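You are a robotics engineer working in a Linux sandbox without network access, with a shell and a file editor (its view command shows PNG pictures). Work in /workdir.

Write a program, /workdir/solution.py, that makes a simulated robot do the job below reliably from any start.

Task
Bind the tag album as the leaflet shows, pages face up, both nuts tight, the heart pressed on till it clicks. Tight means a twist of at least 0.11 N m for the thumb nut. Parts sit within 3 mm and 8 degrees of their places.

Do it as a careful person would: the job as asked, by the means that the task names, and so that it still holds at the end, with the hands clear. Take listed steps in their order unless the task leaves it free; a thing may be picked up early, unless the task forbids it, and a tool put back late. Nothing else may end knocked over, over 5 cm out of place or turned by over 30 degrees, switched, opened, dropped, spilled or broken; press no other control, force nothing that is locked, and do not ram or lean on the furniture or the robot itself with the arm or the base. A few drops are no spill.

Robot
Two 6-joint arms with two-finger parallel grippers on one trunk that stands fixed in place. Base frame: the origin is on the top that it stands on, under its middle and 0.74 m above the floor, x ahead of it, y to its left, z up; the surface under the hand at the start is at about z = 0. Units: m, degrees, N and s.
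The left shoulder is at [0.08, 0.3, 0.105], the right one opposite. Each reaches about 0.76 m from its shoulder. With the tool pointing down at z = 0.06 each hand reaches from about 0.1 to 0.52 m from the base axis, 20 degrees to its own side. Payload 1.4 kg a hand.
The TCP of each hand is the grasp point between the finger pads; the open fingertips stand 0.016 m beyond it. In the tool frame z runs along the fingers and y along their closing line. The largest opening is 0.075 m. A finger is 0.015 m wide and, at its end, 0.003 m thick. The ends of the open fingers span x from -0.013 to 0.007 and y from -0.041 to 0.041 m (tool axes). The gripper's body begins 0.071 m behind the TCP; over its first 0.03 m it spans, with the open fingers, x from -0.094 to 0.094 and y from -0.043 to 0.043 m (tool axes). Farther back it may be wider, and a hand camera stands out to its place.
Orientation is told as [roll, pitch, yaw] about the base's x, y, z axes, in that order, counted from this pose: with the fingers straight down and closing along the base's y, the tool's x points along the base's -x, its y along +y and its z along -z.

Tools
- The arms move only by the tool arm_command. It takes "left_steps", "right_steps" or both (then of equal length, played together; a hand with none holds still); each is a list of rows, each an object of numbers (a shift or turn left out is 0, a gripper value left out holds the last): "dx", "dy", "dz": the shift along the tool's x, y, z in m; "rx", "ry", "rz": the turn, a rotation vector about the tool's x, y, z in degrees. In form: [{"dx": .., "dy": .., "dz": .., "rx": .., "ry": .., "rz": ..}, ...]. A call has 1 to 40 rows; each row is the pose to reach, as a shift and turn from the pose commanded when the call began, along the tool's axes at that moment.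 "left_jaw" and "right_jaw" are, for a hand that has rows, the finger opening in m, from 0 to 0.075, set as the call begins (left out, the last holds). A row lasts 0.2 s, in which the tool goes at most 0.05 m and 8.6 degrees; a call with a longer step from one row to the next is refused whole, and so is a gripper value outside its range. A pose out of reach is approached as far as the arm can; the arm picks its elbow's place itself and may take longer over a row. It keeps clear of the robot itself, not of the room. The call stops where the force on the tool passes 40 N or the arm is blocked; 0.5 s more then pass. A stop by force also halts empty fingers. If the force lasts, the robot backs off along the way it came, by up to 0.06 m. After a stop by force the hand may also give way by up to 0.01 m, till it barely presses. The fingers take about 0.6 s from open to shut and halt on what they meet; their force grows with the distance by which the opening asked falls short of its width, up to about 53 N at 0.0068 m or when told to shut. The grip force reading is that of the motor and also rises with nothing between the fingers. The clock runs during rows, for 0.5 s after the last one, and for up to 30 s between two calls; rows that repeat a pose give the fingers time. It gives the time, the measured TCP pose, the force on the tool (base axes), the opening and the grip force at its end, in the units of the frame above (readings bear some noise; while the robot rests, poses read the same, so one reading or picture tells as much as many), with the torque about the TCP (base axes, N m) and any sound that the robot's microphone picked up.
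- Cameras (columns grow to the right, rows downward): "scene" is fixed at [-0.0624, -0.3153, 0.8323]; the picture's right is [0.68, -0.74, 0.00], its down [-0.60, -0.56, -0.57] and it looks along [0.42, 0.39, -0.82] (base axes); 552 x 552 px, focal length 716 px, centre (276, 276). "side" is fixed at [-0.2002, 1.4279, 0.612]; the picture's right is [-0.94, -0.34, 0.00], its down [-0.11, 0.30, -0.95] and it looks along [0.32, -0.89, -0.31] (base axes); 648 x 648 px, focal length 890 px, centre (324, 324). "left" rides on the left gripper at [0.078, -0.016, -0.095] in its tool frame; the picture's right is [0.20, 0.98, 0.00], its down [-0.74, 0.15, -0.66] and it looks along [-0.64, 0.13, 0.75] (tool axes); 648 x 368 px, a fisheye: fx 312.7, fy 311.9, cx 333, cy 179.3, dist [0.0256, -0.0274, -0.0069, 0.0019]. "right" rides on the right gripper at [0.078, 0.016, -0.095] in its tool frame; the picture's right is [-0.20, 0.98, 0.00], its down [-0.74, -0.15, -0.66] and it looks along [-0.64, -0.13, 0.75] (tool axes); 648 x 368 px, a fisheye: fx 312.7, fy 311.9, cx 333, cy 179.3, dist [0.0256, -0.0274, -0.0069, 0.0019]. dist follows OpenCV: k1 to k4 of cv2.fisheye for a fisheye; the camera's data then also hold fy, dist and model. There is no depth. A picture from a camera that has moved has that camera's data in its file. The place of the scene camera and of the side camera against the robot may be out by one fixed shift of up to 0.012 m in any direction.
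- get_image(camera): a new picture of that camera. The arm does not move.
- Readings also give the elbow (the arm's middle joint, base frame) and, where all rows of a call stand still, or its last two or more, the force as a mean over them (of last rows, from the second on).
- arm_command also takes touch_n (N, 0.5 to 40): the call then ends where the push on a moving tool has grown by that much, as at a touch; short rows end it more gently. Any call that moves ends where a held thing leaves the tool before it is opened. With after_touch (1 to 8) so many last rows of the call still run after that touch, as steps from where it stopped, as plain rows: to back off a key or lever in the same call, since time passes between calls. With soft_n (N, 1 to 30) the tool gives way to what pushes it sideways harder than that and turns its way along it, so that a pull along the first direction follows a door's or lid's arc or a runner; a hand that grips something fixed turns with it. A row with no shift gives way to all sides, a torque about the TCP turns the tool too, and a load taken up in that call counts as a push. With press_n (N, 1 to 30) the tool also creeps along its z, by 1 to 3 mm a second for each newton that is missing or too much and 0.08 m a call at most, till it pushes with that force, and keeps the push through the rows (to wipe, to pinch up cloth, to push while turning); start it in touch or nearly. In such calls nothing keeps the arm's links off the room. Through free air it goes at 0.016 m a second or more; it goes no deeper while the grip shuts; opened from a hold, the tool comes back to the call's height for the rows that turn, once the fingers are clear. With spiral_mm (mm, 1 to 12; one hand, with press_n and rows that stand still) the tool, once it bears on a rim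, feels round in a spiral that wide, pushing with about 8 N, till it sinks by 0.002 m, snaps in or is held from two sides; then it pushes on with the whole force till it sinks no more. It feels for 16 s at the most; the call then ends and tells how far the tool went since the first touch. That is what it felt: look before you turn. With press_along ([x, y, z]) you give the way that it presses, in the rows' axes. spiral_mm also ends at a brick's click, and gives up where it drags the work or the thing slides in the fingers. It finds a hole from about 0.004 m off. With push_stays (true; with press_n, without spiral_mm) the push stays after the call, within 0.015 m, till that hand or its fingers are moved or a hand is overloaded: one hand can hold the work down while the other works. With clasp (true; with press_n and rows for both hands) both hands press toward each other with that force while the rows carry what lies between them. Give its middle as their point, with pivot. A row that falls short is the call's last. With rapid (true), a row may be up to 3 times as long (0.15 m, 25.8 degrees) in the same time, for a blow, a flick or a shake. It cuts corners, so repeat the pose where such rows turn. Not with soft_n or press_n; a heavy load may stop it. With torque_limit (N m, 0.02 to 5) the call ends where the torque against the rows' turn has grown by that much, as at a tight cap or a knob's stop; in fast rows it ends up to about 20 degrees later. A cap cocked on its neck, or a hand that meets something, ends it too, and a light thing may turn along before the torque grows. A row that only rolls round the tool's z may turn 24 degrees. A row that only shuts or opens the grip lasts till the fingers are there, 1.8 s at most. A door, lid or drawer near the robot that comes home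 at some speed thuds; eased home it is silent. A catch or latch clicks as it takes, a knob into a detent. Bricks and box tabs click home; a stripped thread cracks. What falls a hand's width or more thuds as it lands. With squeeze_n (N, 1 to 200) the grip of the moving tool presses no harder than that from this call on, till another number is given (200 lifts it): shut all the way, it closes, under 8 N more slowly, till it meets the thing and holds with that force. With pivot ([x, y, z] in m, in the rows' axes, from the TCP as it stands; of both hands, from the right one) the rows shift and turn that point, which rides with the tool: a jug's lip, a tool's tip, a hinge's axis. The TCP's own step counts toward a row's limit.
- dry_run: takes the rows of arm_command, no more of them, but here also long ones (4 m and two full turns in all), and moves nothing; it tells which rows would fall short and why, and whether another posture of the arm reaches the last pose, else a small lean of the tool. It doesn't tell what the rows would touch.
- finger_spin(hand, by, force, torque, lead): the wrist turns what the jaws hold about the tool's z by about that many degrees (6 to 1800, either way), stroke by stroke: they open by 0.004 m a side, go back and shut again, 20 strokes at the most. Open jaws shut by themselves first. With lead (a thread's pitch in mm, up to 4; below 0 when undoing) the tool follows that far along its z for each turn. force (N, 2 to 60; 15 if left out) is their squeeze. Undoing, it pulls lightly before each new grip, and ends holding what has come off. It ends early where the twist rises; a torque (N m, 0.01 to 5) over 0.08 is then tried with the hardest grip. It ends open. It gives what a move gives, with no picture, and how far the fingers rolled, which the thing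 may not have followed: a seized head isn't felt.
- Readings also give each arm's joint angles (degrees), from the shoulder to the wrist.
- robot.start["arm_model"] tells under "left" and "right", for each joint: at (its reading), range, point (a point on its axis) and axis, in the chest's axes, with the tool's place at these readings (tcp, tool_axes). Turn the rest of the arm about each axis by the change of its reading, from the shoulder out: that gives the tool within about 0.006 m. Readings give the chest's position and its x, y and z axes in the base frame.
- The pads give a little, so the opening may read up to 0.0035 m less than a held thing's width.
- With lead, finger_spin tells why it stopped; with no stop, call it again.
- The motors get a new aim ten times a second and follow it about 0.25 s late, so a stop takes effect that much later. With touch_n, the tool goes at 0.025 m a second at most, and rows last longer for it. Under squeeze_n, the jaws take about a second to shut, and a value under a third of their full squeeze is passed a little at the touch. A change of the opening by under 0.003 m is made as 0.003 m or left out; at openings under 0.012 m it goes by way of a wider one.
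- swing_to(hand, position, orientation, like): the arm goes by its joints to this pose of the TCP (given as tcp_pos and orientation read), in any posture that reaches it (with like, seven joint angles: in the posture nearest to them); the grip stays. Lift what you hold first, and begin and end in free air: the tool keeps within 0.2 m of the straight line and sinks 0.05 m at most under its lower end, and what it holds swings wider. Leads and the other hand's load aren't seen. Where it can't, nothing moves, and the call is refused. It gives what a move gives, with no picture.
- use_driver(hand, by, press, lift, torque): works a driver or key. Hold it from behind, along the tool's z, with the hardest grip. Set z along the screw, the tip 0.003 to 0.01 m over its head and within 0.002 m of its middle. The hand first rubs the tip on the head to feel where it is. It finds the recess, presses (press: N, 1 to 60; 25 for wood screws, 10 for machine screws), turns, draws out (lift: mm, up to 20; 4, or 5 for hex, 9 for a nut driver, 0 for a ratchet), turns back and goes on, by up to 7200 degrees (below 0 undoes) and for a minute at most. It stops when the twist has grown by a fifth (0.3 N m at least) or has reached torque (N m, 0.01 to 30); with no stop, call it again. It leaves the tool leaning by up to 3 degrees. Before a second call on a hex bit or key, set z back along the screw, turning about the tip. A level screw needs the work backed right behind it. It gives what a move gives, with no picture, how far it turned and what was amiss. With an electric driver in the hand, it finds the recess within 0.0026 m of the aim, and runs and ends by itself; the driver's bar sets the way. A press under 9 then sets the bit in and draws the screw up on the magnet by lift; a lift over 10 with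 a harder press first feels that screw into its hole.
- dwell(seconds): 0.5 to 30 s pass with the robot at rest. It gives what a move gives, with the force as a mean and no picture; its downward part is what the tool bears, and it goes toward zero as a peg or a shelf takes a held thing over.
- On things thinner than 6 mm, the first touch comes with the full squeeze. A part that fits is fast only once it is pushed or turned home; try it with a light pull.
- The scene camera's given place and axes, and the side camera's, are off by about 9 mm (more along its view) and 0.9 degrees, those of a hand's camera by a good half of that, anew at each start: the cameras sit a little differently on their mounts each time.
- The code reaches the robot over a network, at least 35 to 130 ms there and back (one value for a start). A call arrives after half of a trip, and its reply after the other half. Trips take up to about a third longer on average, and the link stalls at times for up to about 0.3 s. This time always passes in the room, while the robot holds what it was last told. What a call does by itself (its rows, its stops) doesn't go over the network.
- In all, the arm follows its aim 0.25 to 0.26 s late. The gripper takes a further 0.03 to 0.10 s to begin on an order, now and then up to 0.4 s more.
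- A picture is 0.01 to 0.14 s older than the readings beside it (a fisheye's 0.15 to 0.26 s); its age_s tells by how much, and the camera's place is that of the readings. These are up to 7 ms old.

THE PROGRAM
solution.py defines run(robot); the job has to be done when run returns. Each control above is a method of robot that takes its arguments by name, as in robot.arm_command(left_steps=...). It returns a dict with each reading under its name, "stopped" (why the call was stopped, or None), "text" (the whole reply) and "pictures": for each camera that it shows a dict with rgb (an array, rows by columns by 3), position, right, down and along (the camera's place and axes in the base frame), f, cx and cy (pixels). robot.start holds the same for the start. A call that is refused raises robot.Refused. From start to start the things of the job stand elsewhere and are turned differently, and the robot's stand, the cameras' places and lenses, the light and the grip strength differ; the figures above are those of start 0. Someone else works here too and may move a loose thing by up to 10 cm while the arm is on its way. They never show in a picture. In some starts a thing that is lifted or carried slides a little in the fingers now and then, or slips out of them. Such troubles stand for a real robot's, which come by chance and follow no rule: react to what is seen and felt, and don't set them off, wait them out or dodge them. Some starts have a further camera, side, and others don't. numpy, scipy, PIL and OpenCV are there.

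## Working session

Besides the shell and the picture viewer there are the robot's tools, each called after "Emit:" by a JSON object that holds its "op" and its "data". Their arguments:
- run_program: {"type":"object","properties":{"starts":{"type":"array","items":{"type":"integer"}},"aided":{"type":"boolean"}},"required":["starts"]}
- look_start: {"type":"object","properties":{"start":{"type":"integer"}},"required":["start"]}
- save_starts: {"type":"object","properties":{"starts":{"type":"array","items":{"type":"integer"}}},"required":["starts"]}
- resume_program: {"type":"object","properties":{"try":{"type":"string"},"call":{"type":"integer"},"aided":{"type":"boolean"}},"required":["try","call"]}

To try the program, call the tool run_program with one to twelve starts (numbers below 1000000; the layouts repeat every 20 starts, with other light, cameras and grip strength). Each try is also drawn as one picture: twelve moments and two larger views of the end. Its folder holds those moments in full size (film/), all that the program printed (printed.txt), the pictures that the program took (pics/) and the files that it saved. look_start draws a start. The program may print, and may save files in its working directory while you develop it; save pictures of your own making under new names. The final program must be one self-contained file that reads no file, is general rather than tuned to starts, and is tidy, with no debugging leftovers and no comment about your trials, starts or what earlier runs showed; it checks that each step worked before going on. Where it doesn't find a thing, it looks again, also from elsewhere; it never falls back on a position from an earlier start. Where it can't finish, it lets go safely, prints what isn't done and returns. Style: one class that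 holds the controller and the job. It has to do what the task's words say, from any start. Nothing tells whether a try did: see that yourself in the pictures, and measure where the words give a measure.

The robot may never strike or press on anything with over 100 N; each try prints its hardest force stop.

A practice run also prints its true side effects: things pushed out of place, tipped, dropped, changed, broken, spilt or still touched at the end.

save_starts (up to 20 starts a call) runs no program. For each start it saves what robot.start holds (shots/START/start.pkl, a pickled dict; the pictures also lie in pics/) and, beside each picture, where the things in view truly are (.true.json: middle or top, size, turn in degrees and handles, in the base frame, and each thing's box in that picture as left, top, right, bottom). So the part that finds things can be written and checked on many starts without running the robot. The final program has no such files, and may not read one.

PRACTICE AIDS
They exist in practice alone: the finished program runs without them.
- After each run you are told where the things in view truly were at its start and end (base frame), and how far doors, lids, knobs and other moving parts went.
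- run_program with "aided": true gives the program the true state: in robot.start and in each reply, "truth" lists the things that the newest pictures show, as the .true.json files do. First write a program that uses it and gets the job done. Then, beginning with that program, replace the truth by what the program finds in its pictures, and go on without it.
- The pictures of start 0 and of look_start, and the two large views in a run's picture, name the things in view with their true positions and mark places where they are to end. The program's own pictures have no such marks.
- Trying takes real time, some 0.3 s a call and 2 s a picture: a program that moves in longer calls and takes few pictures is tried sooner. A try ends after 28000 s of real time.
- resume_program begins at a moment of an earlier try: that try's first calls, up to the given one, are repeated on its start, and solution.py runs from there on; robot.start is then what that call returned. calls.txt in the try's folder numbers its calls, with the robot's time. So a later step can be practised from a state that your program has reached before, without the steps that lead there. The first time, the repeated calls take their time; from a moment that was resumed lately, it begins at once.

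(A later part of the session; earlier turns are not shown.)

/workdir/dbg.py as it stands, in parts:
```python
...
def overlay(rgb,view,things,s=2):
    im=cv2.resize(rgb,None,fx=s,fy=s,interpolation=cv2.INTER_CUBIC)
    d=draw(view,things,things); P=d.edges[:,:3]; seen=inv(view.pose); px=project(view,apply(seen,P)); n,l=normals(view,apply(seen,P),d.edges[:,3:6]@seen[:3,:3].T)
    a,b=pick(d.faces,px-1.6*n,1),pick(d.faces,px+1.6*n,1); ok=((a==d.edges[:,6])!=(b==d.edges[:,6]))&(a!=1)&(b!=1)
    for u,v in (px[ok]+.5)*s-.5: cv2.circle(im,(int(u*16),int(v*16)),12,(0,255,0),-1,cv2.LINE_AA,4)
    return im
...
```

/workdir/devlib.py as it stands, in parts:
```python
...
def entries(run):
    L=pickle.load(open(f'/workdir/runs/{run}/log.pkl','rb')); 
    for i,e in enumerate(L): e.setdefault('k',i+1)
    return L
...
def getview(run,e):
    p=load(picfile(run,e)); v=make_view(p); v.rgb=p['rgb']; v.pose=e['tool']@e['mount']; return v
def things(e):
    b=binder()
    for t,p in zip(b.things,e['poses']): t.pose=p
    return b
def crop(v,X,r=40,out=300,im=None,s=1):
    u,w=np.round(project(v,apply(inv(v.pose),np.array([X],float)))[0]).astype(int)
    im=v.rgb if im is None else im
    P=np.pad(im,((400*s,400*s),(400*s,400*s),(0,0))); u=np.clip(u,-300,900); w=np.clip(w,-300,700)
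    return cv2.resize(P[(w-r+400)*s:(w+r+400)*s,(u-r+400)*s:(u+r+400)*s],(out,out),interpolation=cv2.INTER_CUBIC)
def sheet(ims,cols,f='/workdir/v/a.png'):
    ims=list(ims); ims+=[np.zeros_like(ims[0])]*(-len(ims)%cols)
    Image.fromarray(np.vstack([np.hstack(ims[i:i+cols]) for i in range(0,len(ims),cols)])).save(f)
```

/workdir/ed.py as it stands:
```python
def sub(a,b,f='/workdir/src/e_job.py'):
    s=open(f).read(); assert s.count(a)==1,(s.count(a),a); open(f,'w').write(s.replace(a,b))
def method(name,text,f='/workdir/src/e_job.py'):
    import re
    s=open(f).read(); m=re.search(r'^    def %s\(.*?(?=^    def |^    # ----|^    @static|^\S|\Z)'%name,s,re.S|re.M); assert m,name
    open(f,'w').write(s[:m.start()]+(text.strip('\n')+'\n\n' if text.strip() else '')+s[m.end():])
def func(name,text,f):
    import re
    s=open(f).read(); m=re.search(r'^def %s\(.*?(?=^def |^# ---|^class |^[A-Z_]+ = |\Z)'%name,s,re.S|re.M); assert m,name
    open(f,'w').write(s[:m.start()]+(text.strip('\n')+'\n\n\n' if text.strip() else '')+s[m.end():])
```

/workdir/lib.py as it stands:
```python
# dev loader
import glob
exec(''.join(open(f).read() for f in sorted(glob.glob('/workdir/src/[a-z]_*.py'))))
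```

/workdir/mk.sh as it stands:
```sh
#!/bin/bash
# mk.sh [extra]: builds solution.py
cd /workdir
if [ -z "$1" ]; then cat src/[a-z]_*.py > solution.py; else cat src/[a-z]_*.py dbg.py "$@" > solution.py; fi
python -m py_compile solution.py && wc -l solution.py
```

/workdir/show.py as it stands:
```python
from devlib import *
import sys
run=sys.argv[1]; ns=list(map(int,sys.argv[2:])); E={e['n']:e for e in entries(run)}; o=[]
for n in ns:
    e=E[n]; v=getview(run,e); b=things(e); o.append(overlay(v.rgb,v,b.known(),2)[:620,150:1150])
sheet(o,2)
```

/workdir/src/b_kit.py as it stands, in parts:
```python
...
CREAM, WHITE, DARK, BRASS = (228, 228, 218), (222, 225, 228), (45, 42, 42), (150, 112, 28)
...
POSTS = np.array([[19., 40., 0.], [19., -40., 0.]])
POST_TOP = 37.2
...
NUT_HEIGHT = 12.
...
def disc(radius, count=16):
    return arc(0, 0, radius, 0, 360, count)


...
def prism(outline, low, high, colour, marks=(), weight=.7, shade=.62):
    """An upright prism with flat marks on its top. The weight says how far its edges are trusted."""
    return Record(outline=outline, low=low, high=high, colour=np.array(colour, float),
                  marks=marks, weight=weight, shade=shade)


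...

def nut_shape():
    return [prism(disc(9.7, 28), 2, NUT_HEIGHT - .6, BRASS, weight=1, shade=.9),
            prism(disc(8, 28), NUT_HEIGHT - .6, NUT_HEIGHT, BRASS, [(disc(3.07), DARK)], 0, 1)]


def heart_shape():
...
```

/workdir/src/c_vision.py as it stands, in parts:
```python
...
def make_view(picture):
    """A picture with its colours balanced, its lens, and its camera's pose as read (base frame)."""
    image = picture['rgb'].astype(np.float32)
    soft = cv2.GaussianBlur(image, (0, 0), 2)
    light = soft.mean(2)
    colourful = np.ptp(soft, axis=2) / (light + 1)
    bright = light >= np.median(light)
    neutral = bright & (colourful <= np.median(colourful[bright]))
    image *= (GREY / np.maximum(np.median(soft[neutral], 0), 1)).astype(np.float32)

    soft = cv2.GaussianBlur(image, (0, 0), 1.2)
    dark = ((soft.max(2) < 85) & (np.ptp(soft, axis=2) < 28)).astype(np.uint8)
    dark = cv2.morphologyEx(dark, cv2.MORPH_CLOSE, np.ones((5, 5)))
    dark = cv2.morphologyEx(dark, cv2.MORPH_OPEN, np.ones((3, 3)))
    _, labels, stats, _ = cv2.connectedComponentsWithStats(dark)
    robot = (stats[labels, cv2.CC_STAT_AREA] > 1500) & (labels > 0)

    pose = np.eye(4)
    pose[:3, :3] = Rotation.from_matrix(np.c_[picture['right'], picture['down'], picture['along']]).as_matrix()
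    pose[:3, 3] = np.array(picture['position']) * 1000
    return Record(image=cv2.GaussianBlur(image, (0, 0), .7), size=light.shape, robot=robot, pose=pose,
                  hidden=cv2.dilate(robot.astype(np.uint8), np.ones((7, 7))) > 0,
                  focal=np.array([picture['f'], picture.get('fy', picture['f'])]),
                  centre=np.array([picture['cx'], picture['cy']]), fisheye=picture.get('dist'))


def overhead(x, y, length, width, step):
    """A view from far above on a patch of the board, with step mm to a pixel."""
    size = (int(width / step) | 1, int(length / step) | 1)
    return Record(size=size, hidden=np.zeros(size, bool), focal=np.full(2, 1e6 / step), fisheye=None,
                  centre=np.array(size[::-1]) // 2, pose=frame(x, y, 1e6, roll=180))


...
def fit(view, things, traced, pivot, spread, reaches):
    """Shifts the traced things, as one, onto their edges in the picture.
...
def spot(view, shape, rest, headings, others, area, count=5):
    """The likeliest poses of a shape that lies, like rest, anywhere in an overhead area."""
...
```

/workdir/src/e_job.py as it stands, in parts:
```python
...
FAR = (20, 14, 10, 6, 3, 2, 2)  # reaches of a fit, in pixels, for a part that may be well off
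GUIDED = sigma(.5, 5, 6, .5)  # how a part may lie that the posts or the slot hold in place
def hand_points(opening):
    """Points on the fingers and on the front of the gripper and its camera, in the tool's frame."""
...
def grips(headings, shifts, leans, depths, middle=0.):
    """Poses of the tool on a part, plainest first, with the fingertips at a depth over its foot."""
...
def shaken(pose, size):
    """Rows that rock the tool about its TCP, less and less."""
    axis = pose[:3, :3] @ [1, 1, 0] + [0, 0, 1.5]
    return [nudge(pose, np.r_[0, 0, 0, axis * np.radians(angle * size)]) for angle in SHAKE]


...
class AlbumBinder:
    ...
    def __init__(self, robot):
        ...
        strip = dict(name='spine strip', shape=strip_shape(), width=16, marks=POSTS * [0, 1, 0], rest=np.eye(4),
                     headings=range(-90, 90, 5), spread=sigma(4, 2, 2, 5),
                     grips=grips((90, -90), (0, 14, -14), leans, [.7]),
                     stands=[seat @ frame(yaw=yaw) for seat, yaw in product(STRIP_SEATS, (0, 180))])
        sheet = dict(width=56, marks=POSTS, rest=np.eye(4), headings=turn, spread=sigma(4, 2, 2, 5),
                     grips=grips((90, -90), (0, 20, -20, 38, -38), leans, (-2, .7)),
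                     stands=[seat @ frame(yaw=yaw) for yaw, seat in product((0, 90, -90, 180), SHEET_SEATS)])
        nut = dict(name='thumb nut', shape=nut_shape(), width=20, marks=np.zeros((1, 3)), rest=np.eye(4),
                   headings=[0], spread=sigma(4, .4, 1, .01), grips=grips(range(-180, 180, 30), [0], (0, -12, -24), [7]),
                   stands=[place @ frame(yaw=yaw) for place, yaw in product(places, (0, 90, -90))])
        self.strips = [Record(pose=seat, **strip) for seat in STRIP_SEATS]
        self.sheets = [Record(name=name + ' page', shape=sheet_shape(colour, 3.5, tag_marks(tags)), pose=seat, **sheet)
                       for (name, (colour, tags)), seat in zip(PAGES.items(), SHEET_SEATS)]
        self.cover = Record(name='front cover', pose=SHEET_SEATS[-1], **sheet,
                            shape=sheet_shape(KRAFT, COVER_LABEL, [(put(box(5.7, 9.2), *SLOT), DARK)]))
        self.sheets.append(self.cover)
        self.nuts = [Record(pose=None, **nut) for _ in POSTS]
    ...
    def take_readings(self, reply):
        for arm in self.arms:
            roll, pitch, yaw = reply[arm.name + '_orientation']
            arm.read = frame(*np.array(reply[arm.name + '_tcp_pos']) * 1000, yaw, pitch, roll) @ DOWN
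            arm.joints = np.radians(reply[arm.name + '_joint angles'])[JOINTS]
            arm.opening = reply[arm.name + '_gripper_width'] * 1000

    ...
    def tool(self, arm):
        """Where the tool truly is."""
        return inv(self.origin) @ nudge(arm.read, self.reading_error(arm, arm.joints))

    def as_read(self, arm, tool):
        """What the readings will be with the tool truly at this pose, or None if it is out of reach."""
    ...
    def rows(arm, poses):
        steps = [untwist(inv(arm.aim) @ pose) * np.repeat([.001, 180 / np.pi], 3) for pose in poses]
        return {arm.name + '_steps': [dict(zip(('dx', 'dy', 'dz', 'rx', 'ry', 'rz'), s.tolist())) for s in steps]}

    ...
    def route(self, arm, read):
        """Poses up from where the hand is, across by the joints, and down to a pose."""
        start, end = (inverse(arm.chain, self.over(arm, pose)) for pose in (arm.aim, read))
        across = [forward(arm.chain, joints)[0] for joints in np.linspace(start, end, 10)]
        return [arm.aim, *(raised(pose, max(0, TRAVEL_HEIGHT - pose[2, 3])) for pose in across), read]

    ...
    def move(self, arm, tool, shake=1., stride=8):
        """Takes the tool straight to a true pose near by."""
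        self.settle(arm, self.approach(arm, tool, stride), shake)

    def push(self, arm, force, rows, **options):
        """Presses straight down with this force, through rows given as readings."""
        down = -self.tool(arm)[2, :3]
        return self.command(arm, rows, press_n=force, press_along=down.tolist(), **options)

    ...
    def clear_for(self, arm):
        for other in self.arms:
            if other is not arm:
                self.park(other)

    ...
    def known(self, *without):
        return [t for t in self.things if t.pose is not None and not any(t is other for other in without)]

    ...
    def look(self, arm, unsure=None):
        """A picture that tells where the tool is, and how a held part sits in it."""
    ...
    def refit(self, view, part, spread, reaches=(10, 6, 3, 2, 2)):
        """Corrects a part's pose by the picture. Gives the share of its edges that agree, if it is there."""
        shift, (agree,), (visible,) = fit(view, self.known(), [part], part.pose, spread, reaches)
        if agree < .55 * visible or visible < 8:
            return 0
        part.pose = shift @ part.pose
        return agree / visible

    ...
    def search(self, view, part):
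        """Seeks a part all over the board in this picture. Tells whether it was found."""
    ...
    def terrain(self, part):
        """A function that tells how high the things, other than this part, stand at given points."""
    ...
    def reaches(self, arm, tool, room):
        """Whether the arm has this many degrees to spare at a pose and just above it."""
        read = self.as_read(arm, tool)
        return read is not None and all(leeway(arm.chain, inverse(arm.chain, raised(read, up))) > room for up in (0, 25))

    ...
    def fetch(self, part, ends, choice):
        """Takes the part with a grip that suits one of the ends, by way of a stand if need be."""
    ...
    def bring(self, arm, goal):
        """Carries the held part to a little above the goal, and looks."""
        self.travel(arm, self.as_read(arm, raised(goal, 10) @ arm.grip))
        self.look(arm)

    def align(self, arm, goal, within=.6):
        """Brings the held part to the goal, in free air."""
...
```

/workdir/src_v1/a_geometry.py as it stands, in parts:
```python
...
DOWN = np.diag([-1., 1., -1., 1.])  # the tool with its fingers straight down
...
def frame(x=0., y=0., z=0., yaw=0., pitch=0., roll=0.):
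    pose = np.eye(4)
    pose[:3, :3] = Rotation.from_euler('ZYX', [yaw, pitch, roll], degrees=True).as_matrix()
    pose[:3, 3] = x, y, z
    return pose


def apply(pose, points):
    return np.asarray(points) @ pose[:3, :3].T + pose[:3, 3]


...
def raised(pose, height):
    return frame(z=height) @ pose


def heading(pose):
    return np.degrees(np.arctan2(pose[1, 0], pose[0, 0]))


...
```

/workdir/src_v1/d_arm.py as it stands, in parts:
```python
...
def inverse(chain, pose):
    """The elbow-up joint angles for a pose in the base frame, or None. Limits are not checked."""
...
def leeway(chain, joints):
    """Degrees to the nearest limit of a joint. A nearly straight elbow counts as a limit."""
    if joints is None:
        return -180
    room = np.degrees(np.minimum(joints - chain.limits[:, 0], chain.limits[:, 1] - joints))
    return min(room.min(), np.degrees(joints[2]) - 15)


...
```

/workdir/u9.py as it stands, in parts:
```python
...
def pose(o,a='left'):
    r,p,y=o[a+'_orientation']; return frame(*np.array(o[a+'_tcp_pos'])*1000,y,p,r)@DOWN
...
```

View /workdir/runs/014_start4/film.png

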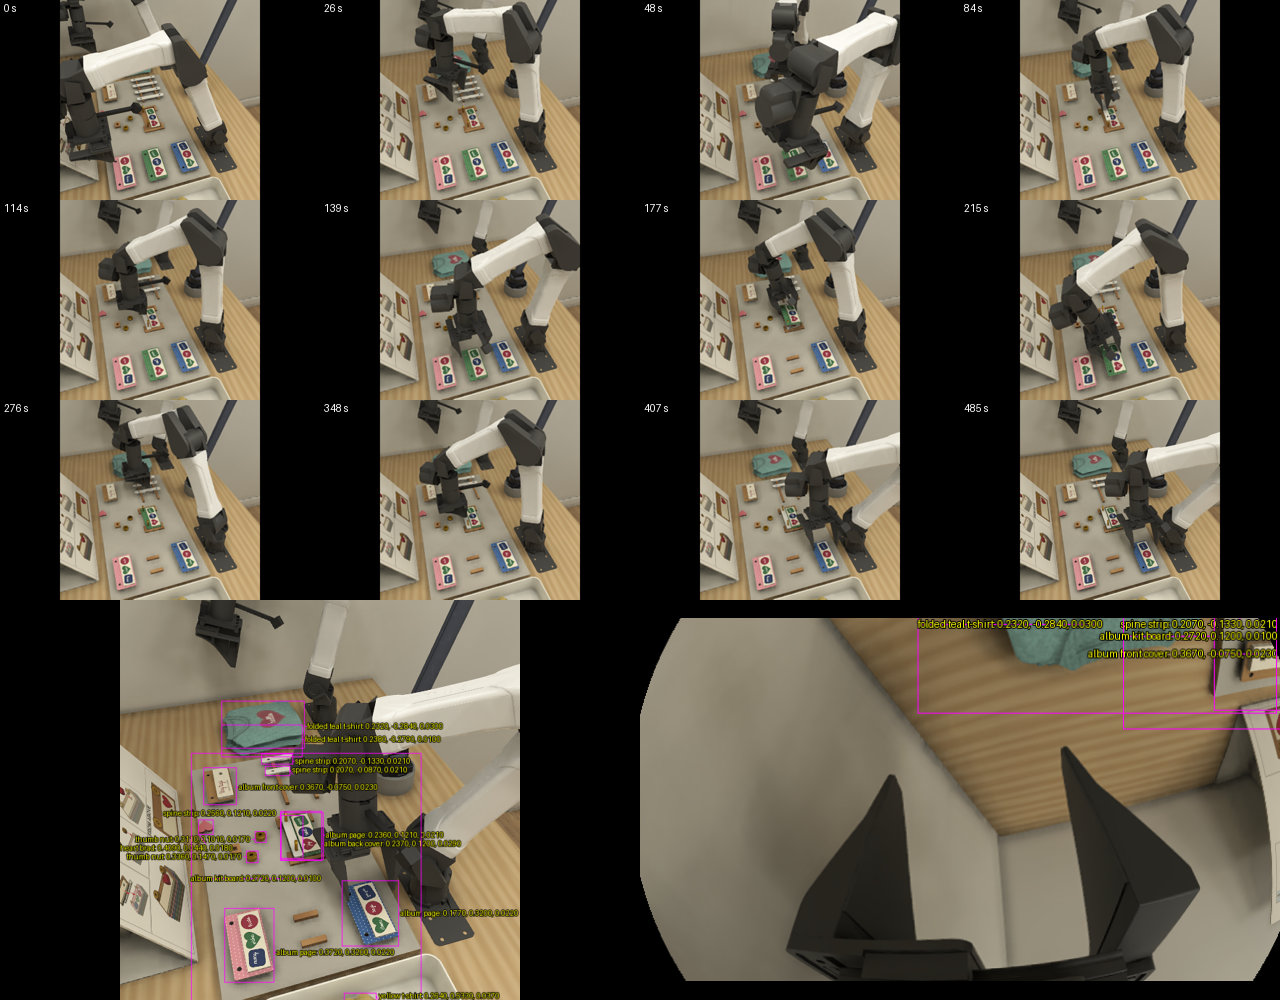

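```bash
cd /workdir; cat > ex3.py <<'E'
import re
def short(b,arm,poses):
    t=b.robot.dry_run(**b.rows(arm,poses))['text']
    if 'every row' in t: return set(),t
    return {int(k)-1 for k in re.search(r'row ([\d, ]+)',t).group(1).replace(',',' ').split()},t
def main(b):
    L,R=b.arms
    for py in (320,370):
      for arm,leans in ((L,(-36,-24,-12,0,12,24,36)),(R,(-48,-36,36,48))):
        for yaw,lean,shift in product((-90,90),leans,(-42,0,42)):
            g=grips([yaw],[shift],[lean],[-2])[0]; res=[]
            T=frame(177,py,19)@g
            if min(leeway(arm.chain,inverse(arm.chain,raised(T,u))) for u in (0,25))<3: continue
            for up in (0,15,30,45,60):
                start=frame(45)@raised(T,up)
                try: pre=b.route(arm,start)[1:]
                except Setback: res.append('x'); continue
                xs=list(range(40,-31,-3))
                s,t=short(b,arm,pre+[frame(dx)@raised(T,up) for dx in xs])
                s=[k-len(pre) for k in s]
                res.append('pre' if s and min(s)<0 else (177+xs[min(s)]+3 if s else '<147'))
            print(py,arm.name,yaw,lean,shift,res)
E
./mk.sh ex3.py
```

```text
1226 solution.py
```

Emit:
{"op": "resume_program", "data": {"try": "014_start4", "call": 12}}

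```text
start 4: the program ran to its end; ended at 101 s after 350 calls; force stops 0; side effects: none; picture: runs/015_start4/film.png
truly, at the start (base frame, m): spine strip middle [0.207, 0.005, 0.021], turned 0.0 degrees; album page middle [0.277, 0.32, 0.022], turned -90.0 degrees; spine strip middle [0.207, -0.041, 0.021], turned 0.0 degrees; album page middle [0.177, 0.32, 0.022], turned -90.0 degrees; spine strip middle [0.207, -0.087, 0.021], turned 0.0 degrees; album page middle [0.372, 0.32, 0.022], turned -90.0 degrees; spine strip middle [0.207, -0.133, 0.021], turned 0.0 degrees; album front cover middle [0.367, -0.075, 0.023], turned -90.0 degrees; thumb nut middle [0.336, 0.147, 0.017], turned 89.0 degrees; thumb nut middle [0.311, 0.101, 0.017], turned 81.0 degrees; heart brad middle [0.409, 0.044, 0.018], turned 2.0 degrees; folded teal t-shirt middle [0.232, -0.284, 0.03], turned -89.0 degrees; folded teal t-shirt middle [0.238, -0.279, 0.01], turned -91.0 degrees; album leaflet middle [0.549, 0.112, 0.133], turned -89.0 degrees; album kit board middle [0.272, 0.12, 0.01], turned -90.0 degrees; album back cover middle [0.237, 0.12, 0.029], turned -90.0 degrees
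truly, at the end (base frame, m): spine strip middle [0.207, 0.005, 0.021], turned 0.0 degrees; album page middle [0.277, 0.32, 0.022], turned -90.0 degrees; spine strip middle [0.207, -0.041, 0.021], turned 0.0 degrees; album page middle [0.177, 0.32, 0.022], turned -90.0 degrees; spine strip middle [0.207, -0.087, 0.021], turned 0.0 degrees; album page middle [0.372, 0.32, 0.022], turned -90.0 degrees; spine strip middle [0.207, -0.133, 0.021], turned 0.0 degrees; album front cover middle [0.367, -0.075, 0.023], turned -90.0 degrees; thumb nut middle [0.336, 0.147, 0.017], turned 89.0 degrees; thumb nut middle [0.311, 0.101, 0.017], turned 81.0 degrees; heart brad middle [0.409, 0.044, 0.018], turned 2.0 degrees; album back cover middle [0.237, 0.12, 0.029], turned -90.0 degrees; album kit board middle [0.272, 0.12, 0.01], turned -90.0 degrees; yellow t-shirt middle [0.264, 0.533, 0.037], its own corners (two of the hem, then the upper outer ends) [[0.278, 0.484, 0.005], [0.218, 0.502, 0.006], [0.177, 0.531, 0.005], [0.277, 0.568, 0.006]], the middle of its top edge [0.218, 0.515, 0.051], 18% lying open; t-shirt basket middle [0.252, 0.53, 0.033], turned 0.0 degrees; album leaflet middle [0.549, 0.112, 0.133], turned -89.0 degrees
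]
320 left 90 -12 0 [190, 190, 187, 181, 175]
320 left 90 -12 42 [178, 175, 169, 163, 154]
320 left 90 0 -42 [190, 190, 187, 181, 175]
320 left 90 0 0 [190, 187, 184, 178, 172]
320 left 90 0 42 [157, 157, 154, '<147', '<147']
320 left 90 12 -42 [190, 190, 187, 181, 175]
320 left 90 12 0 [181, 181, 178, 175, 169]
320 left 90 12 42 [151, '<147', '<147', '<147', '<147']
320 left 90 24 -42 [187, 187, 184, 181, 175]
320 left 90 24 0 [169, 172, 172, 169, 163]
320 left 90 24 42 [151, '<147', '<147', '<147', '<147']
320 left 90 36 -42 [181, 184, 184, 181, 175]
320 left 90 36 0 [157, 157, 163, 163, 160]
320 left 90 36 42 [151, '<147', '<147', '<147', '<147']
320 right 90 -48 -42 [172, 166, 163, 160, 160]
320 right 90 -48 0 [184, 178, 175, 172, 169]
320 right 90 -36 -42 [184, 181, 175, 172, 166]
370 left -90 -12 -42 [190, 190, 181, 178, 172]
370 left -90 0 -42 [190, 190, 184, 181, 175]
370 left -90 0 0 [190, 193, 187, 181, 169]
370 left -90 12 -42 [187, 190, 187, 178, 175]
370 left -90 12 0 [190, 190, 190, 187, 181]
370 left -90 12 42 [187, 190, 190, 190, 181]
370 left -90 24 -42 [184, 184, 184, 181, 175]
370 left -90 24 0 [184, 187, 190, 190, 184]
370 left -90 24 42 [175, 187, 190, 190, 190]
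370 left -90 36 -42 ['pre', 'pre', 'pre', 'pre', 'pre']
370 left -90 36 0 [172, 181, 187, 187, 187]
370 left -90 36 42 [166, 169, 181, 187, 190]
370 left 90 -36 -42 [190, 190, 190, 184, 178]
370 left 90 -36 0 [184, 187, 181, 175, 166]
370 left 90 -36 42 [154, '<147', '<147', '<147', '<147']
370 left 90 -24 -42 [190, 190, 190, 184, 175]
370 left 90 -24 0 [181, 178, 175, 166, 151]
370 left 90 -24 42 ['<147', '<147', '<147', '<147', '<147']
370 left 90 -12 -42 [190, 190, 187, 181, 175]
370 left 90 -12 0 [169, 166, 160, 151, '<147']
370 left 90 -12 42 ['<147', '<147', '<147', '<147', '<147']
370 left 90 0 -42 [187, 187, 181, 175, 172]
370 left 90 0 0 [151, '<147', '<147', '<147', '<147']
370 left 90 0 42 ['<147', '<147', '<147', '<147', '<147']
370 left 90 12 -42 [175, 178, 175, 172, 166]
370 left 90 12 0 [151, '<147', '<147', '<147', '<147']
370 left 90 12 42 ['<147', '<147', '<147', '<147', '<147']
370 left 90 24 -42 [160, 166, 166, 163, 160]
370 left 90 24 0 [151, '<147', '<147', '<147', '<147']
370 left 90 24 42 ['<147', '<147', '<147', '<147', '<147']
370 left 90 36 -42 [157, 154, 154, 157, 157]
370 left 90 36 0 ['<147', '<147', '<147', '<147', '<147']
370 left 90 36 42 ['<147', '<147', '<147', '<147', '<147']
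370 right 90 -48 -42 [184, 181, 178, 175, 169]
cpu 6.609186431 t 0
```

```bash
cd /workdir; head -32 runs/015_start4/printed.txt
```

```text
320 left -90 -24 -42 [190, 190, 187, 184, 178]
320 left -90 -12 -42 [190, 190, 187, 181, 175]
320 left -90 -12 0 [190, 190, 181, 178, 172]
320 left -90 0 -42 [187, 187, 184, 178, 172]
320 left -90 0 0 [190, 190, 184, 181, 175]
320 left -90 0 42 [190, 190, 187, 181, 172]
320 left -90 12 -42 ['pre', 'pre', 'pre', 'pre', 'pre']
320 left -90 12 0 [187, 187, 184, 178, 175]
320 left -90 12 42 [190, 190, 190, 187, 181]
320 left -90 24 -42 ['pre', 'pre', 'pre', 'pre', 'pre']
320 left -90 24 0 [184, 184, 184, 181, 181]
320 left -90 24 42 [184, 187, 190, 187, 184]
320 left -90 36 -42 ['pre', 'pre', 'pre', 'pre', 'pre']
320 left -90 36 0 ['pre', 'pre', 'pre', 'pre', 'pre']
320 left -90 36 42 [175, 184, 184, 187, 184]
320 left 90 -36 42 [187, 187, 184, 178, 172]
320 left 90 -24 0 [190, 190, 187, 184, 178]
320 left 90 -24 42 [184, 184, 178, 172, 160]
320 left 90 -12 -42 [190, 190, 181, 178, 172]
320 left 90 -12 0 [190, 190, 187, 181, 175]
320 left 90 -12 42 [178, 175, 169, 163, 154]
320 left 90 0 -42 [190, 190, 187, 181, 175]
320 left 90 0 0 [190, 187, 184, 178, 172]
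320 left 90 0 42 [157, 157, 154, '<147', '<147']
320 left 90 12 -42 [190, 190, 187, 181, 175]
320 left 90 12 0 [181, 181, 178, 175, 169]
320 left 90 12 42 [151, '<147', '<147', '<147', '<147']
320 left 90 24 -42 [187, 187, 184, 181, 175]
320 left 90 24 0 [169, 172, 172, 169, 163]
320 left 90 24 42 [151, '<147', '<147', '<147', '<147']
320 left 90 36 -42 [181, 184, 184, 181, 175]
320 left 90 36 0 [157, 157, 163, 163, 160]
```

```bash
cd /workdir; python - <<'E'
from ed import *
method('keeps_clear','''
    def keeps_clear(self, arm, tool, opening):
        """Whether the way to a pose, and a little around it, keeps the robot clear of itself."""
        self.clear_for(arm)
        read, margin = self.as_read(arm, tool), 6 + max(0, opening - arm.opening) / 2
        try:
            poses = self.route(arm, read)[1:]
        except Setback:
            return False
        around = [frame(-6) @ read, read @ frame(y=margin), read @ frame(y=-margin)]
        poses += around + [raised(pose, 30) for pose in around]
        return 'every row is in reach' in self.robot.dry_run(**self.rows(arm, poses))['text']
''')
method('way','''
    def way(self, part, start, ends, choice, opening):
        """An arm, a grip and one of the ends with which the part can be carried from the start."""
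        height, hand, tried = self.terrain(part), hand_points(opening), set()
        for room, (number, grip) in product((12, 4), enumerate(choice)):
            points = apply(start @ grip, hand)
            if (points[:, 2] - height(points)).min() < .3:
                continue
            for arm in self.arms:
                if (arm.name, number) in tried or not self.reaches(arm, start @ grip, room):
                    continue
                end = next((end for end in ends if self.reaches(arm, end @ grip, room)), None)
                if end is not None:
                    if all(self.keeps_clear(arm, place @ grip, opening) for place in (start, end)):
                        return arm, grip, end
                    tried.add((arm.name, number))
        return None
''')
E
cat > ex4.py <<'E'
def restore(b):
    S=_pk.loads(STATE)
    b.origin=S['origin']
    for t,u in zip(b.things,S['things']): t.pose=u.pose
    for a,u in zip(b.arms,S['arms']): a.mount,a.sightings,a.errors=u.mount,u.sightings,u.errors
def spin(b,arm,**kw):
    r=b.robot.finger_spin(hand=arm.name,**kw); b.take_readings(r); arm.aim=arm.read; arm.parked=False
    print('  spin',kw,'tool',b.tool(arm)[:3,3],heading(b.tool(arm)@DOWN),'open',arm.opening,[k for k in r if not k.startswith(('left','right','chest'))])
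    return r
def main(b):
    restore(b)
    nut=b.nuts[0]; post=apply(b.posts.pose,POSTS[1])
    ends=[frame(*post[:2],31,yaw) for yaw in (0,90,-90,180)]
    arm,goal=b.fetch(nut,ends,nut.grips[:12])
    hover=raised(goal,POST_TOP+2-31)
    b.bring(arm,hover); b.align(arm,hover,.4)
    b.push(arm,3,shaken(arm.aim,.4)); b.look(arm)
    for k in range(4):
        arm.held=nut
        spin(b,arm,by=540,lead=1,force=10,torque=.13)
        arm.held=None
        v=b.look(arm,nut); b.refit(v,nut,GUIDED,FAR)
    b.move(arm,raised(b.tool(arm),30)); v=b.look(arm,nut); b.refit(v,nut,GUIDED,FAR)
E
cat > st.sh <<'E'
#!/bin/bash
# st.sh RUN ex.py : debug build with the state of an earlier run inlined
cd /workdir; python -c "import sys;print('STATE=%r'%open('runs/$1/state.pkl','rb').read())" > /tmp/state_inline.py; ./mk.sh /tmp/state_inline.py $2
E
chmod +x st.sh; ./st.sh 014_start0 ex4.py
```

```text
1234 solution.py
```

Emit:
{"op": "resume_program", "data": {"try": "014_start0", "call": 278, "aided": true}}

```text
start 0: the program ran to its end; ended at 685 s after 5 calls; force stops 0; side effects: none; picture: runs/016_start0/film.png
truly, at the start (base frame, m): spine strip middle [0.307, -0.045, 0.021], turned 0.0 degrees; album page middle [0.377, 0.27, 0.022], turned -90.0 degrees; spine strip middle [0.307, -0.091, 0.021], turned 0.0 degrees; album page middle [0.277, 0.27, 0.022], turned -90.0 degrees; spine strip middle [0.307, -0.137, 0.021], turned 0.0 degrees; album page middle [0.472, 0.27, 0.022], turned -90.0 degrees; spine strip middle [0.307, -0.183, 0.021], turned 0.0 degrees; album front cover middle [0.467, -0.125, 0.023], turned -90.0 degrees; thumb nut middle [0.415, -0.004, 0.017], turned -146.0 degrees; thumb nut middle [0.505, 0.083,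 0.017], turned 89.0 degrees; heart brad middle [0.417, 0.07, 0.018], turned 41.0 degrees; folded teal t-shirt middle [0.332, -0.334, 0.03], turned -89.0 degrees; folded teal t-shirt middle [0.338, -0.329, 0.01], turned -91.0 degrees; yellow t-shirt middle [0.364, 0.483, 0.037], its own corners (two of the hem, then the upper outer ends) [[0.378, 0.434, 0.005], [0.318, 0.452, 0.006], [0.277, 0.481, 0.005], [0.377, 0.518, 0.006]], the middle of its top edge [0.318, 0.465, 0.051], 18% lying open; t-shirt basket middle [0.352, 0.48, 0.033], turned 0.0 degrees; album kit board middle [0.372, 0.07, 0.01], turned -90.0 degrees
truly, at the end (base frame, m): spine strip middle [0.357, 0.07, 0.015], turned -90.0 degrees; album page middle [0.338, 0.07, 0.021], turned -90.0 degrees; spine strip middle [0.356, 0.069, 0.022], turned -91.0 degrees; album page middle [0.337, 0.07, 0.027], turned -90.0 degrees; spine strip middle [0.356, 0.069, 0.029], turned 90.0 degrees; album page middle [0.337, 0.07, 0.034], turned -90.0 degrees; spine strip middle [0.356, 0.07, 0.036], turned 90.0 degrees; album front cover middle [0.338, 0.07, 0.042], turned -90.0 degrees; thumb nut middle [0.415, -0.004, 0.017], turned -146.0 degrees; thumb nut middle [0.505, 0.083, 0.017], turned 89.0 degrees; heart brad middle [0.417, 0.07, 0.018], turned 41.0 degrees; album leaflet middle [0.638, 0.053, 0.133], turned -91.0 degrees; album kit board middle [0.372, 0.07, 0.01], turned -90.0 degrees; folded teal t-shirt middle [0.332, -0.334, 0.03], turned -89.0 degrees; album back cover middle [0.337, 0.07, 0.029], turned -90.0 degrees; folded teal t-shirt middle [0.338, -0.329, 0.01], turned -91.0 degrees
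TAKE 3 thumb nut left grip [ 0.  0. 24.] [90.  0.  0.]
  look 5 left True tcp [134.07  13.53  45.27] err [ 1.07  0.57 -0.11] [-0.01  0.26  0.  ]
Traceback (most recent call last):
  File "solution.py", line 1208, in run
    try: main(b)
         ~~~~^^^
  File "solution.py", line 1225, in main
    arm,goal=b.fetch(nut,ends,nut.grips[:12])
             ~~~~~~~^^^^^^^^^^^^^^^^^^^^^^^^^
  File "solution.py", line 1046, in fetch
    self.take(arm, part, grip)
    ~~~~~~~~~^^^^^^^^^^^^^^^^^
  File "solution.py", line 1195, in take
    super().take(arm,part,grip); print('  held: opening %.1f grip'%arm.opening,arm.grip[:3,3],Rotation.from_matrix((arm.grip@DOWN)[:3,:3]).as_euler('ZYX',degrees=True))
    ~~~~~~~~~~~~^^^^^^^^^^^^^^^
  File "solution.py", line 997, in take
    raise Setback(f'the {part.name} is no longer where it was')
<run_path>.Setback: the thumb nut is no longer where it was

cpu 1.108783205 t 685.0
```

```bash
cd /workdir; cat > show2.py <<'E'
# show2.py RUN thing_index n n ... : close-ups (raw and overlay) around one thing or the tool
from devlib import *
import sys
run=sys.argv[1]; ti=int(sys.argv[2]); ns=list(map(int,sys.argv[3:])); E={e['n']:e for e in entries(run)}; o=[]
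for n in ns:
    e=E[n]; v=getview(run,e); b=things(e); t=b.things[ti]
    X=apply(t.pose,[0,0,5]) if t.pose is not None else apply(e['tool'],[0,0,14])
    for im,s in ((None,1),(overlay(v.rgb,v,b.known(),3),3)):
        c=crop(v,X,62,372,im,s).copy(); cv2.putText(c,str(n),(5,20),0,.7,(255,0,0),2); o.append(c)
sheet(o,4)
E
python show.py 016_start0 5; python - <<'E'
from devlib import *
e=entries('016_start0')[0]; v=getview('016_start0',e); b=things(e)
b.nuts[0].pose=things(entries('014_start0')[-1]).nuts[0].pose
n=b.nuts[0]; print(n.pose[:3,3]); 
for r in ((10,6,3,2,2),(4,2,2)):
    sh,a,vis=fit(v,b.known(),[n],n.pose,n.spread,r); print((sh@n.pose)[:3,3],a,vis)
im=overlay(v.rgb,v,b.known(),3)
sheet([crop(v,apply(n.pose,[0,0,6]),70,600),crop(v,apply(n.pose,[0,0,6]),70,600,im,3)],2)
E
```

```text
[133.29  12.56  -0.  ]
[133.34  12.84  -0.01] [5.25] [18.3]
[133.35  12.85  -0.01] [5.24] [18.25]
```

View /workdir/v/a.png

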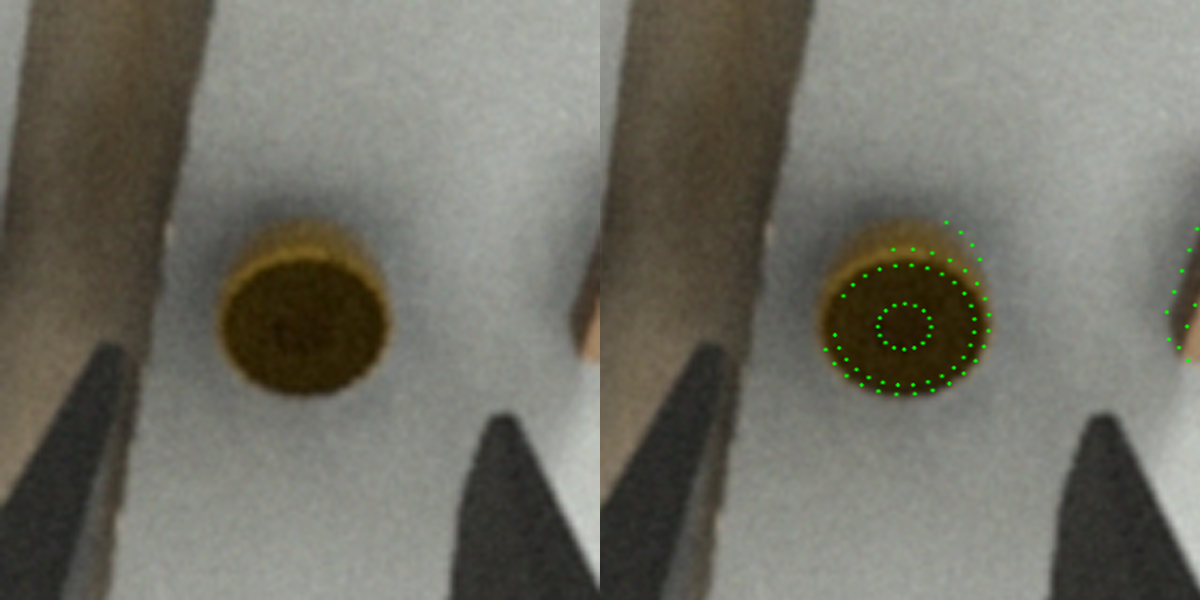

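```bash
cd /workdir; python - <<'E'
from ed import *
func('nut_shape','''
def nut_shape():
    """Its outline alone: bright brass looks like whatever it mirrors."""
    return [prism(disc(9.7, 36), 1.5, NUT_HEIGHT - .6, BRASS, weight=1.6, shade=.95)]
''','/workdir/src/b_kit.py')
sub("(np.ptp(soft, axis=2) < 28)","(np.ptp(soft, axis=2) < np.minimum(28, 6 + .4 * soft.max(2)))",'/workdir/src/c_vision.py')
sub("(0, -12, -24), [7])","(0, -12, -24), [3])")
E
cat > u10.py <<'E'
from devlib import *
o=[]
for run in ('016_start0','014_start0','014_start4'):
    L=entries(run); ref=things(entries(run if run!='016_start0' else '014_start0')[-1]); rows=[]
    for e in L:
        if not e['ok']: continue
        v=getview(run,e); b=things(e)
        for n,r in zip(b.nuts,ref.nuts):
            n.pose=r.pose
        for i,n in enumerate(b.nuts):
            d=norm(v.pose[:3,3]-n.pose[:3,3])
            if d>230: continue
            sh,(a,),(vis,)=fit(v,b.known(),[n],n.pose,n.spread,(10,6,3,2,2))
            if vis>8: rows.append((i,d,*((sh@n.pose)[:3,3]),a/vis,vis))
    R=np.array(rows)
    for i in (0,1):
        r=R[R[:,0]==i]
        if len(r): print(run,i,len(r),r[:,1:].mean(0),r[:,1:].std(0),np.sort(r[:,5])[:5])
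    for e in L[:3]:
        v=getview(run,e); b=things(e)
        for n in b.nuts: n.pose=None
        for n in b.nuts:
            area=overhead(0,0,380,620,1.5); F=[]
            for pose in spot(v,n.shape,n.rest,n.headings,b.known(n,b.board),area):
                n.pose=pose; sh,(a,),(vis,)=fit(v,b.known(),[n],n.pose,n.spread,(10,6,3,2,2)); F.append((round(a/max(vis,1e-6),2),round(vis),(sh@pose)[:2,3].round()))
            print('   search',e['n'],F); n.pose=None; break
E
python u10.py
```

```text
016_start0 0 1 [162.74 133.22  12.93  -0.16   0.93  28.41] [0. 0. 0. 0. 0. 0.] [0.93]
016_start0 1 1 [179.68  42.03 -73.86   0.18   0.72  28.48] [0. 0. 0. 0. 0. 0.] [0.72]
   search 5 [(np.float64(0.72), 28, array([ 42., -74.])), (np.float64(0.93), 28, array([133.,  13.])), (np.float64(0.3), 26, array([159., -29.])), (np.float64(0.35), 24, array([ 49., -74.])), (np.float64(0.14), 17, array([-140.,   -3.]))]
014_start0 0 10 [222.24 134.15  12.3    0.15   0.5   31.59] [4.45 1.03 0.37 0.02 0.06 0.59] [0.4  0.43 0.47 0.48 0.48]
014_start0 1 26 [172.46  42.8  -74.01   0.18   0.9   23.56] [29.22  0.41  0.4   0.2   0.1  11.66] [0.65 0.66 0.79 0.79 0.8 ]
   search 5 [(np.float64(0.85), 26, array([ 43., -74.])), (np.float64(0.71), 25, array([133.,  13.])), (np.float64(0.4), 21, array([146., 138.])), (np.float64(0.59), 10, array([37.,  3.])), (np.float64(0.32), 26, array([146., 116.]))]
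   search 8 [(np.float64(0.95), 27, array([ 43., -74.])), (np.float64(0.5), 22, array([129.,  10.])), (np.float64(0.49), 22, array([129.,   9.])), (np.float64(0.39), 22, array([141.,  18.])), (np.float64(0.48), 14, array([143.,  87.]))]
   search 10 [(np.float64(0.55), 22, array([137.,  14.])), (np.float64(0.8), 11, array([ 42., -74.])), (np.float64(0.57), 22, array([128.,  10.])), (np.float64(0.33), 22, array([140., 136.])), (np.float64(0.31), 23, array([140., 122.]))]
014_start4 0 33 [179.18  38.76 -19.19   0.11   0.76  33.98] [16.21  1.02  0.13  0.07  0.13  5.23] [0.2  0.39 0.71 0.71 0.72]
014_start4 1 31 [176.67  63.98  26.85   0.26   0.81  35.95] [19.38  0.12  0.08  0.14  0.04  2.64] [0.71 0.74 0.75 0.75 0.75]
   search 5 [(np.float64(0.82), 29, array([ 39., -19.])), (np.float64(0.34), 21, array([151., 145.])), (np.float64(0.53), 14, array([64., 27.])), (np.float64(0.49), 17, array([153.,  -7.])), (np.float64(0.29), 26, array([152., 100.]))]
   search 7 [(np.float64(0.76), 31, array([ 39., -19.])), (np.float64(0.82), 29, array([64., 27.])), (np.float64(0.39), 22, array([152.,  24.])), (np.float64(0.29), 25, array([153., -42.])), (np.float64(0.33), 25, array([154., -68.]))]
   search 10 [(np.float64(0.88), 28, array([ 39., -19.])), (np.float64(0.92), 25, array([64., 27.])), (np.float64(0.47), 18, array([128., -75.])), (np.float64(0.16), 14, array([-154.,  135.])), (np.float64(0.2), 14, array([-154.,  113.]))]
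```

```bash
cd /workdir; cat > u11.py <<'E'
from devlib import *
o=[]
for run in ('014_start0','014_start4'):
    L=entries(run); ref=things(entries(run)[-1]); c=[]
    for e in L:
        if not e['ok']: continue
        v=getview(run,e); b=things(e)
        for n,r in zip(b.nuts,ref.nuts): n.pose=r.pose
        for i,n in enumerate(b.nuts):
            d=norm(v.pose[:3,3]-n.pose[:3,3])
            if d>300: continue
            sh,(a,),(vis,)=fit(v,b.known(),[n],n.pose,n.spread,(10,6,3,2,2))
            if vis>15: c.append((a/vis,e,i,sh@n.pose,d))
    c.sort(key=lambda x:x[0])
    for s,e,i,p,d in [c[k] for k in np.linspace(0,len(c)-1,9).astype(int)]:
        v=getview(run,e); b=things(e); n=b.nuts[i]; n.pose=p
        im=overlay(v.rgb,v,b.known(),5); r=int(5000/d)
        x=crop(v,apply(p,[0,0,6]),r,330,im,5).copy(); cv2.putText(x,'%d d%.0f s%.2f'%(e['n'],d,s),(5,20),0,.7,(255,0,0),2); o.append(x)
sheet(o,6)
E
python u11.py
```

```text
(no output)
```

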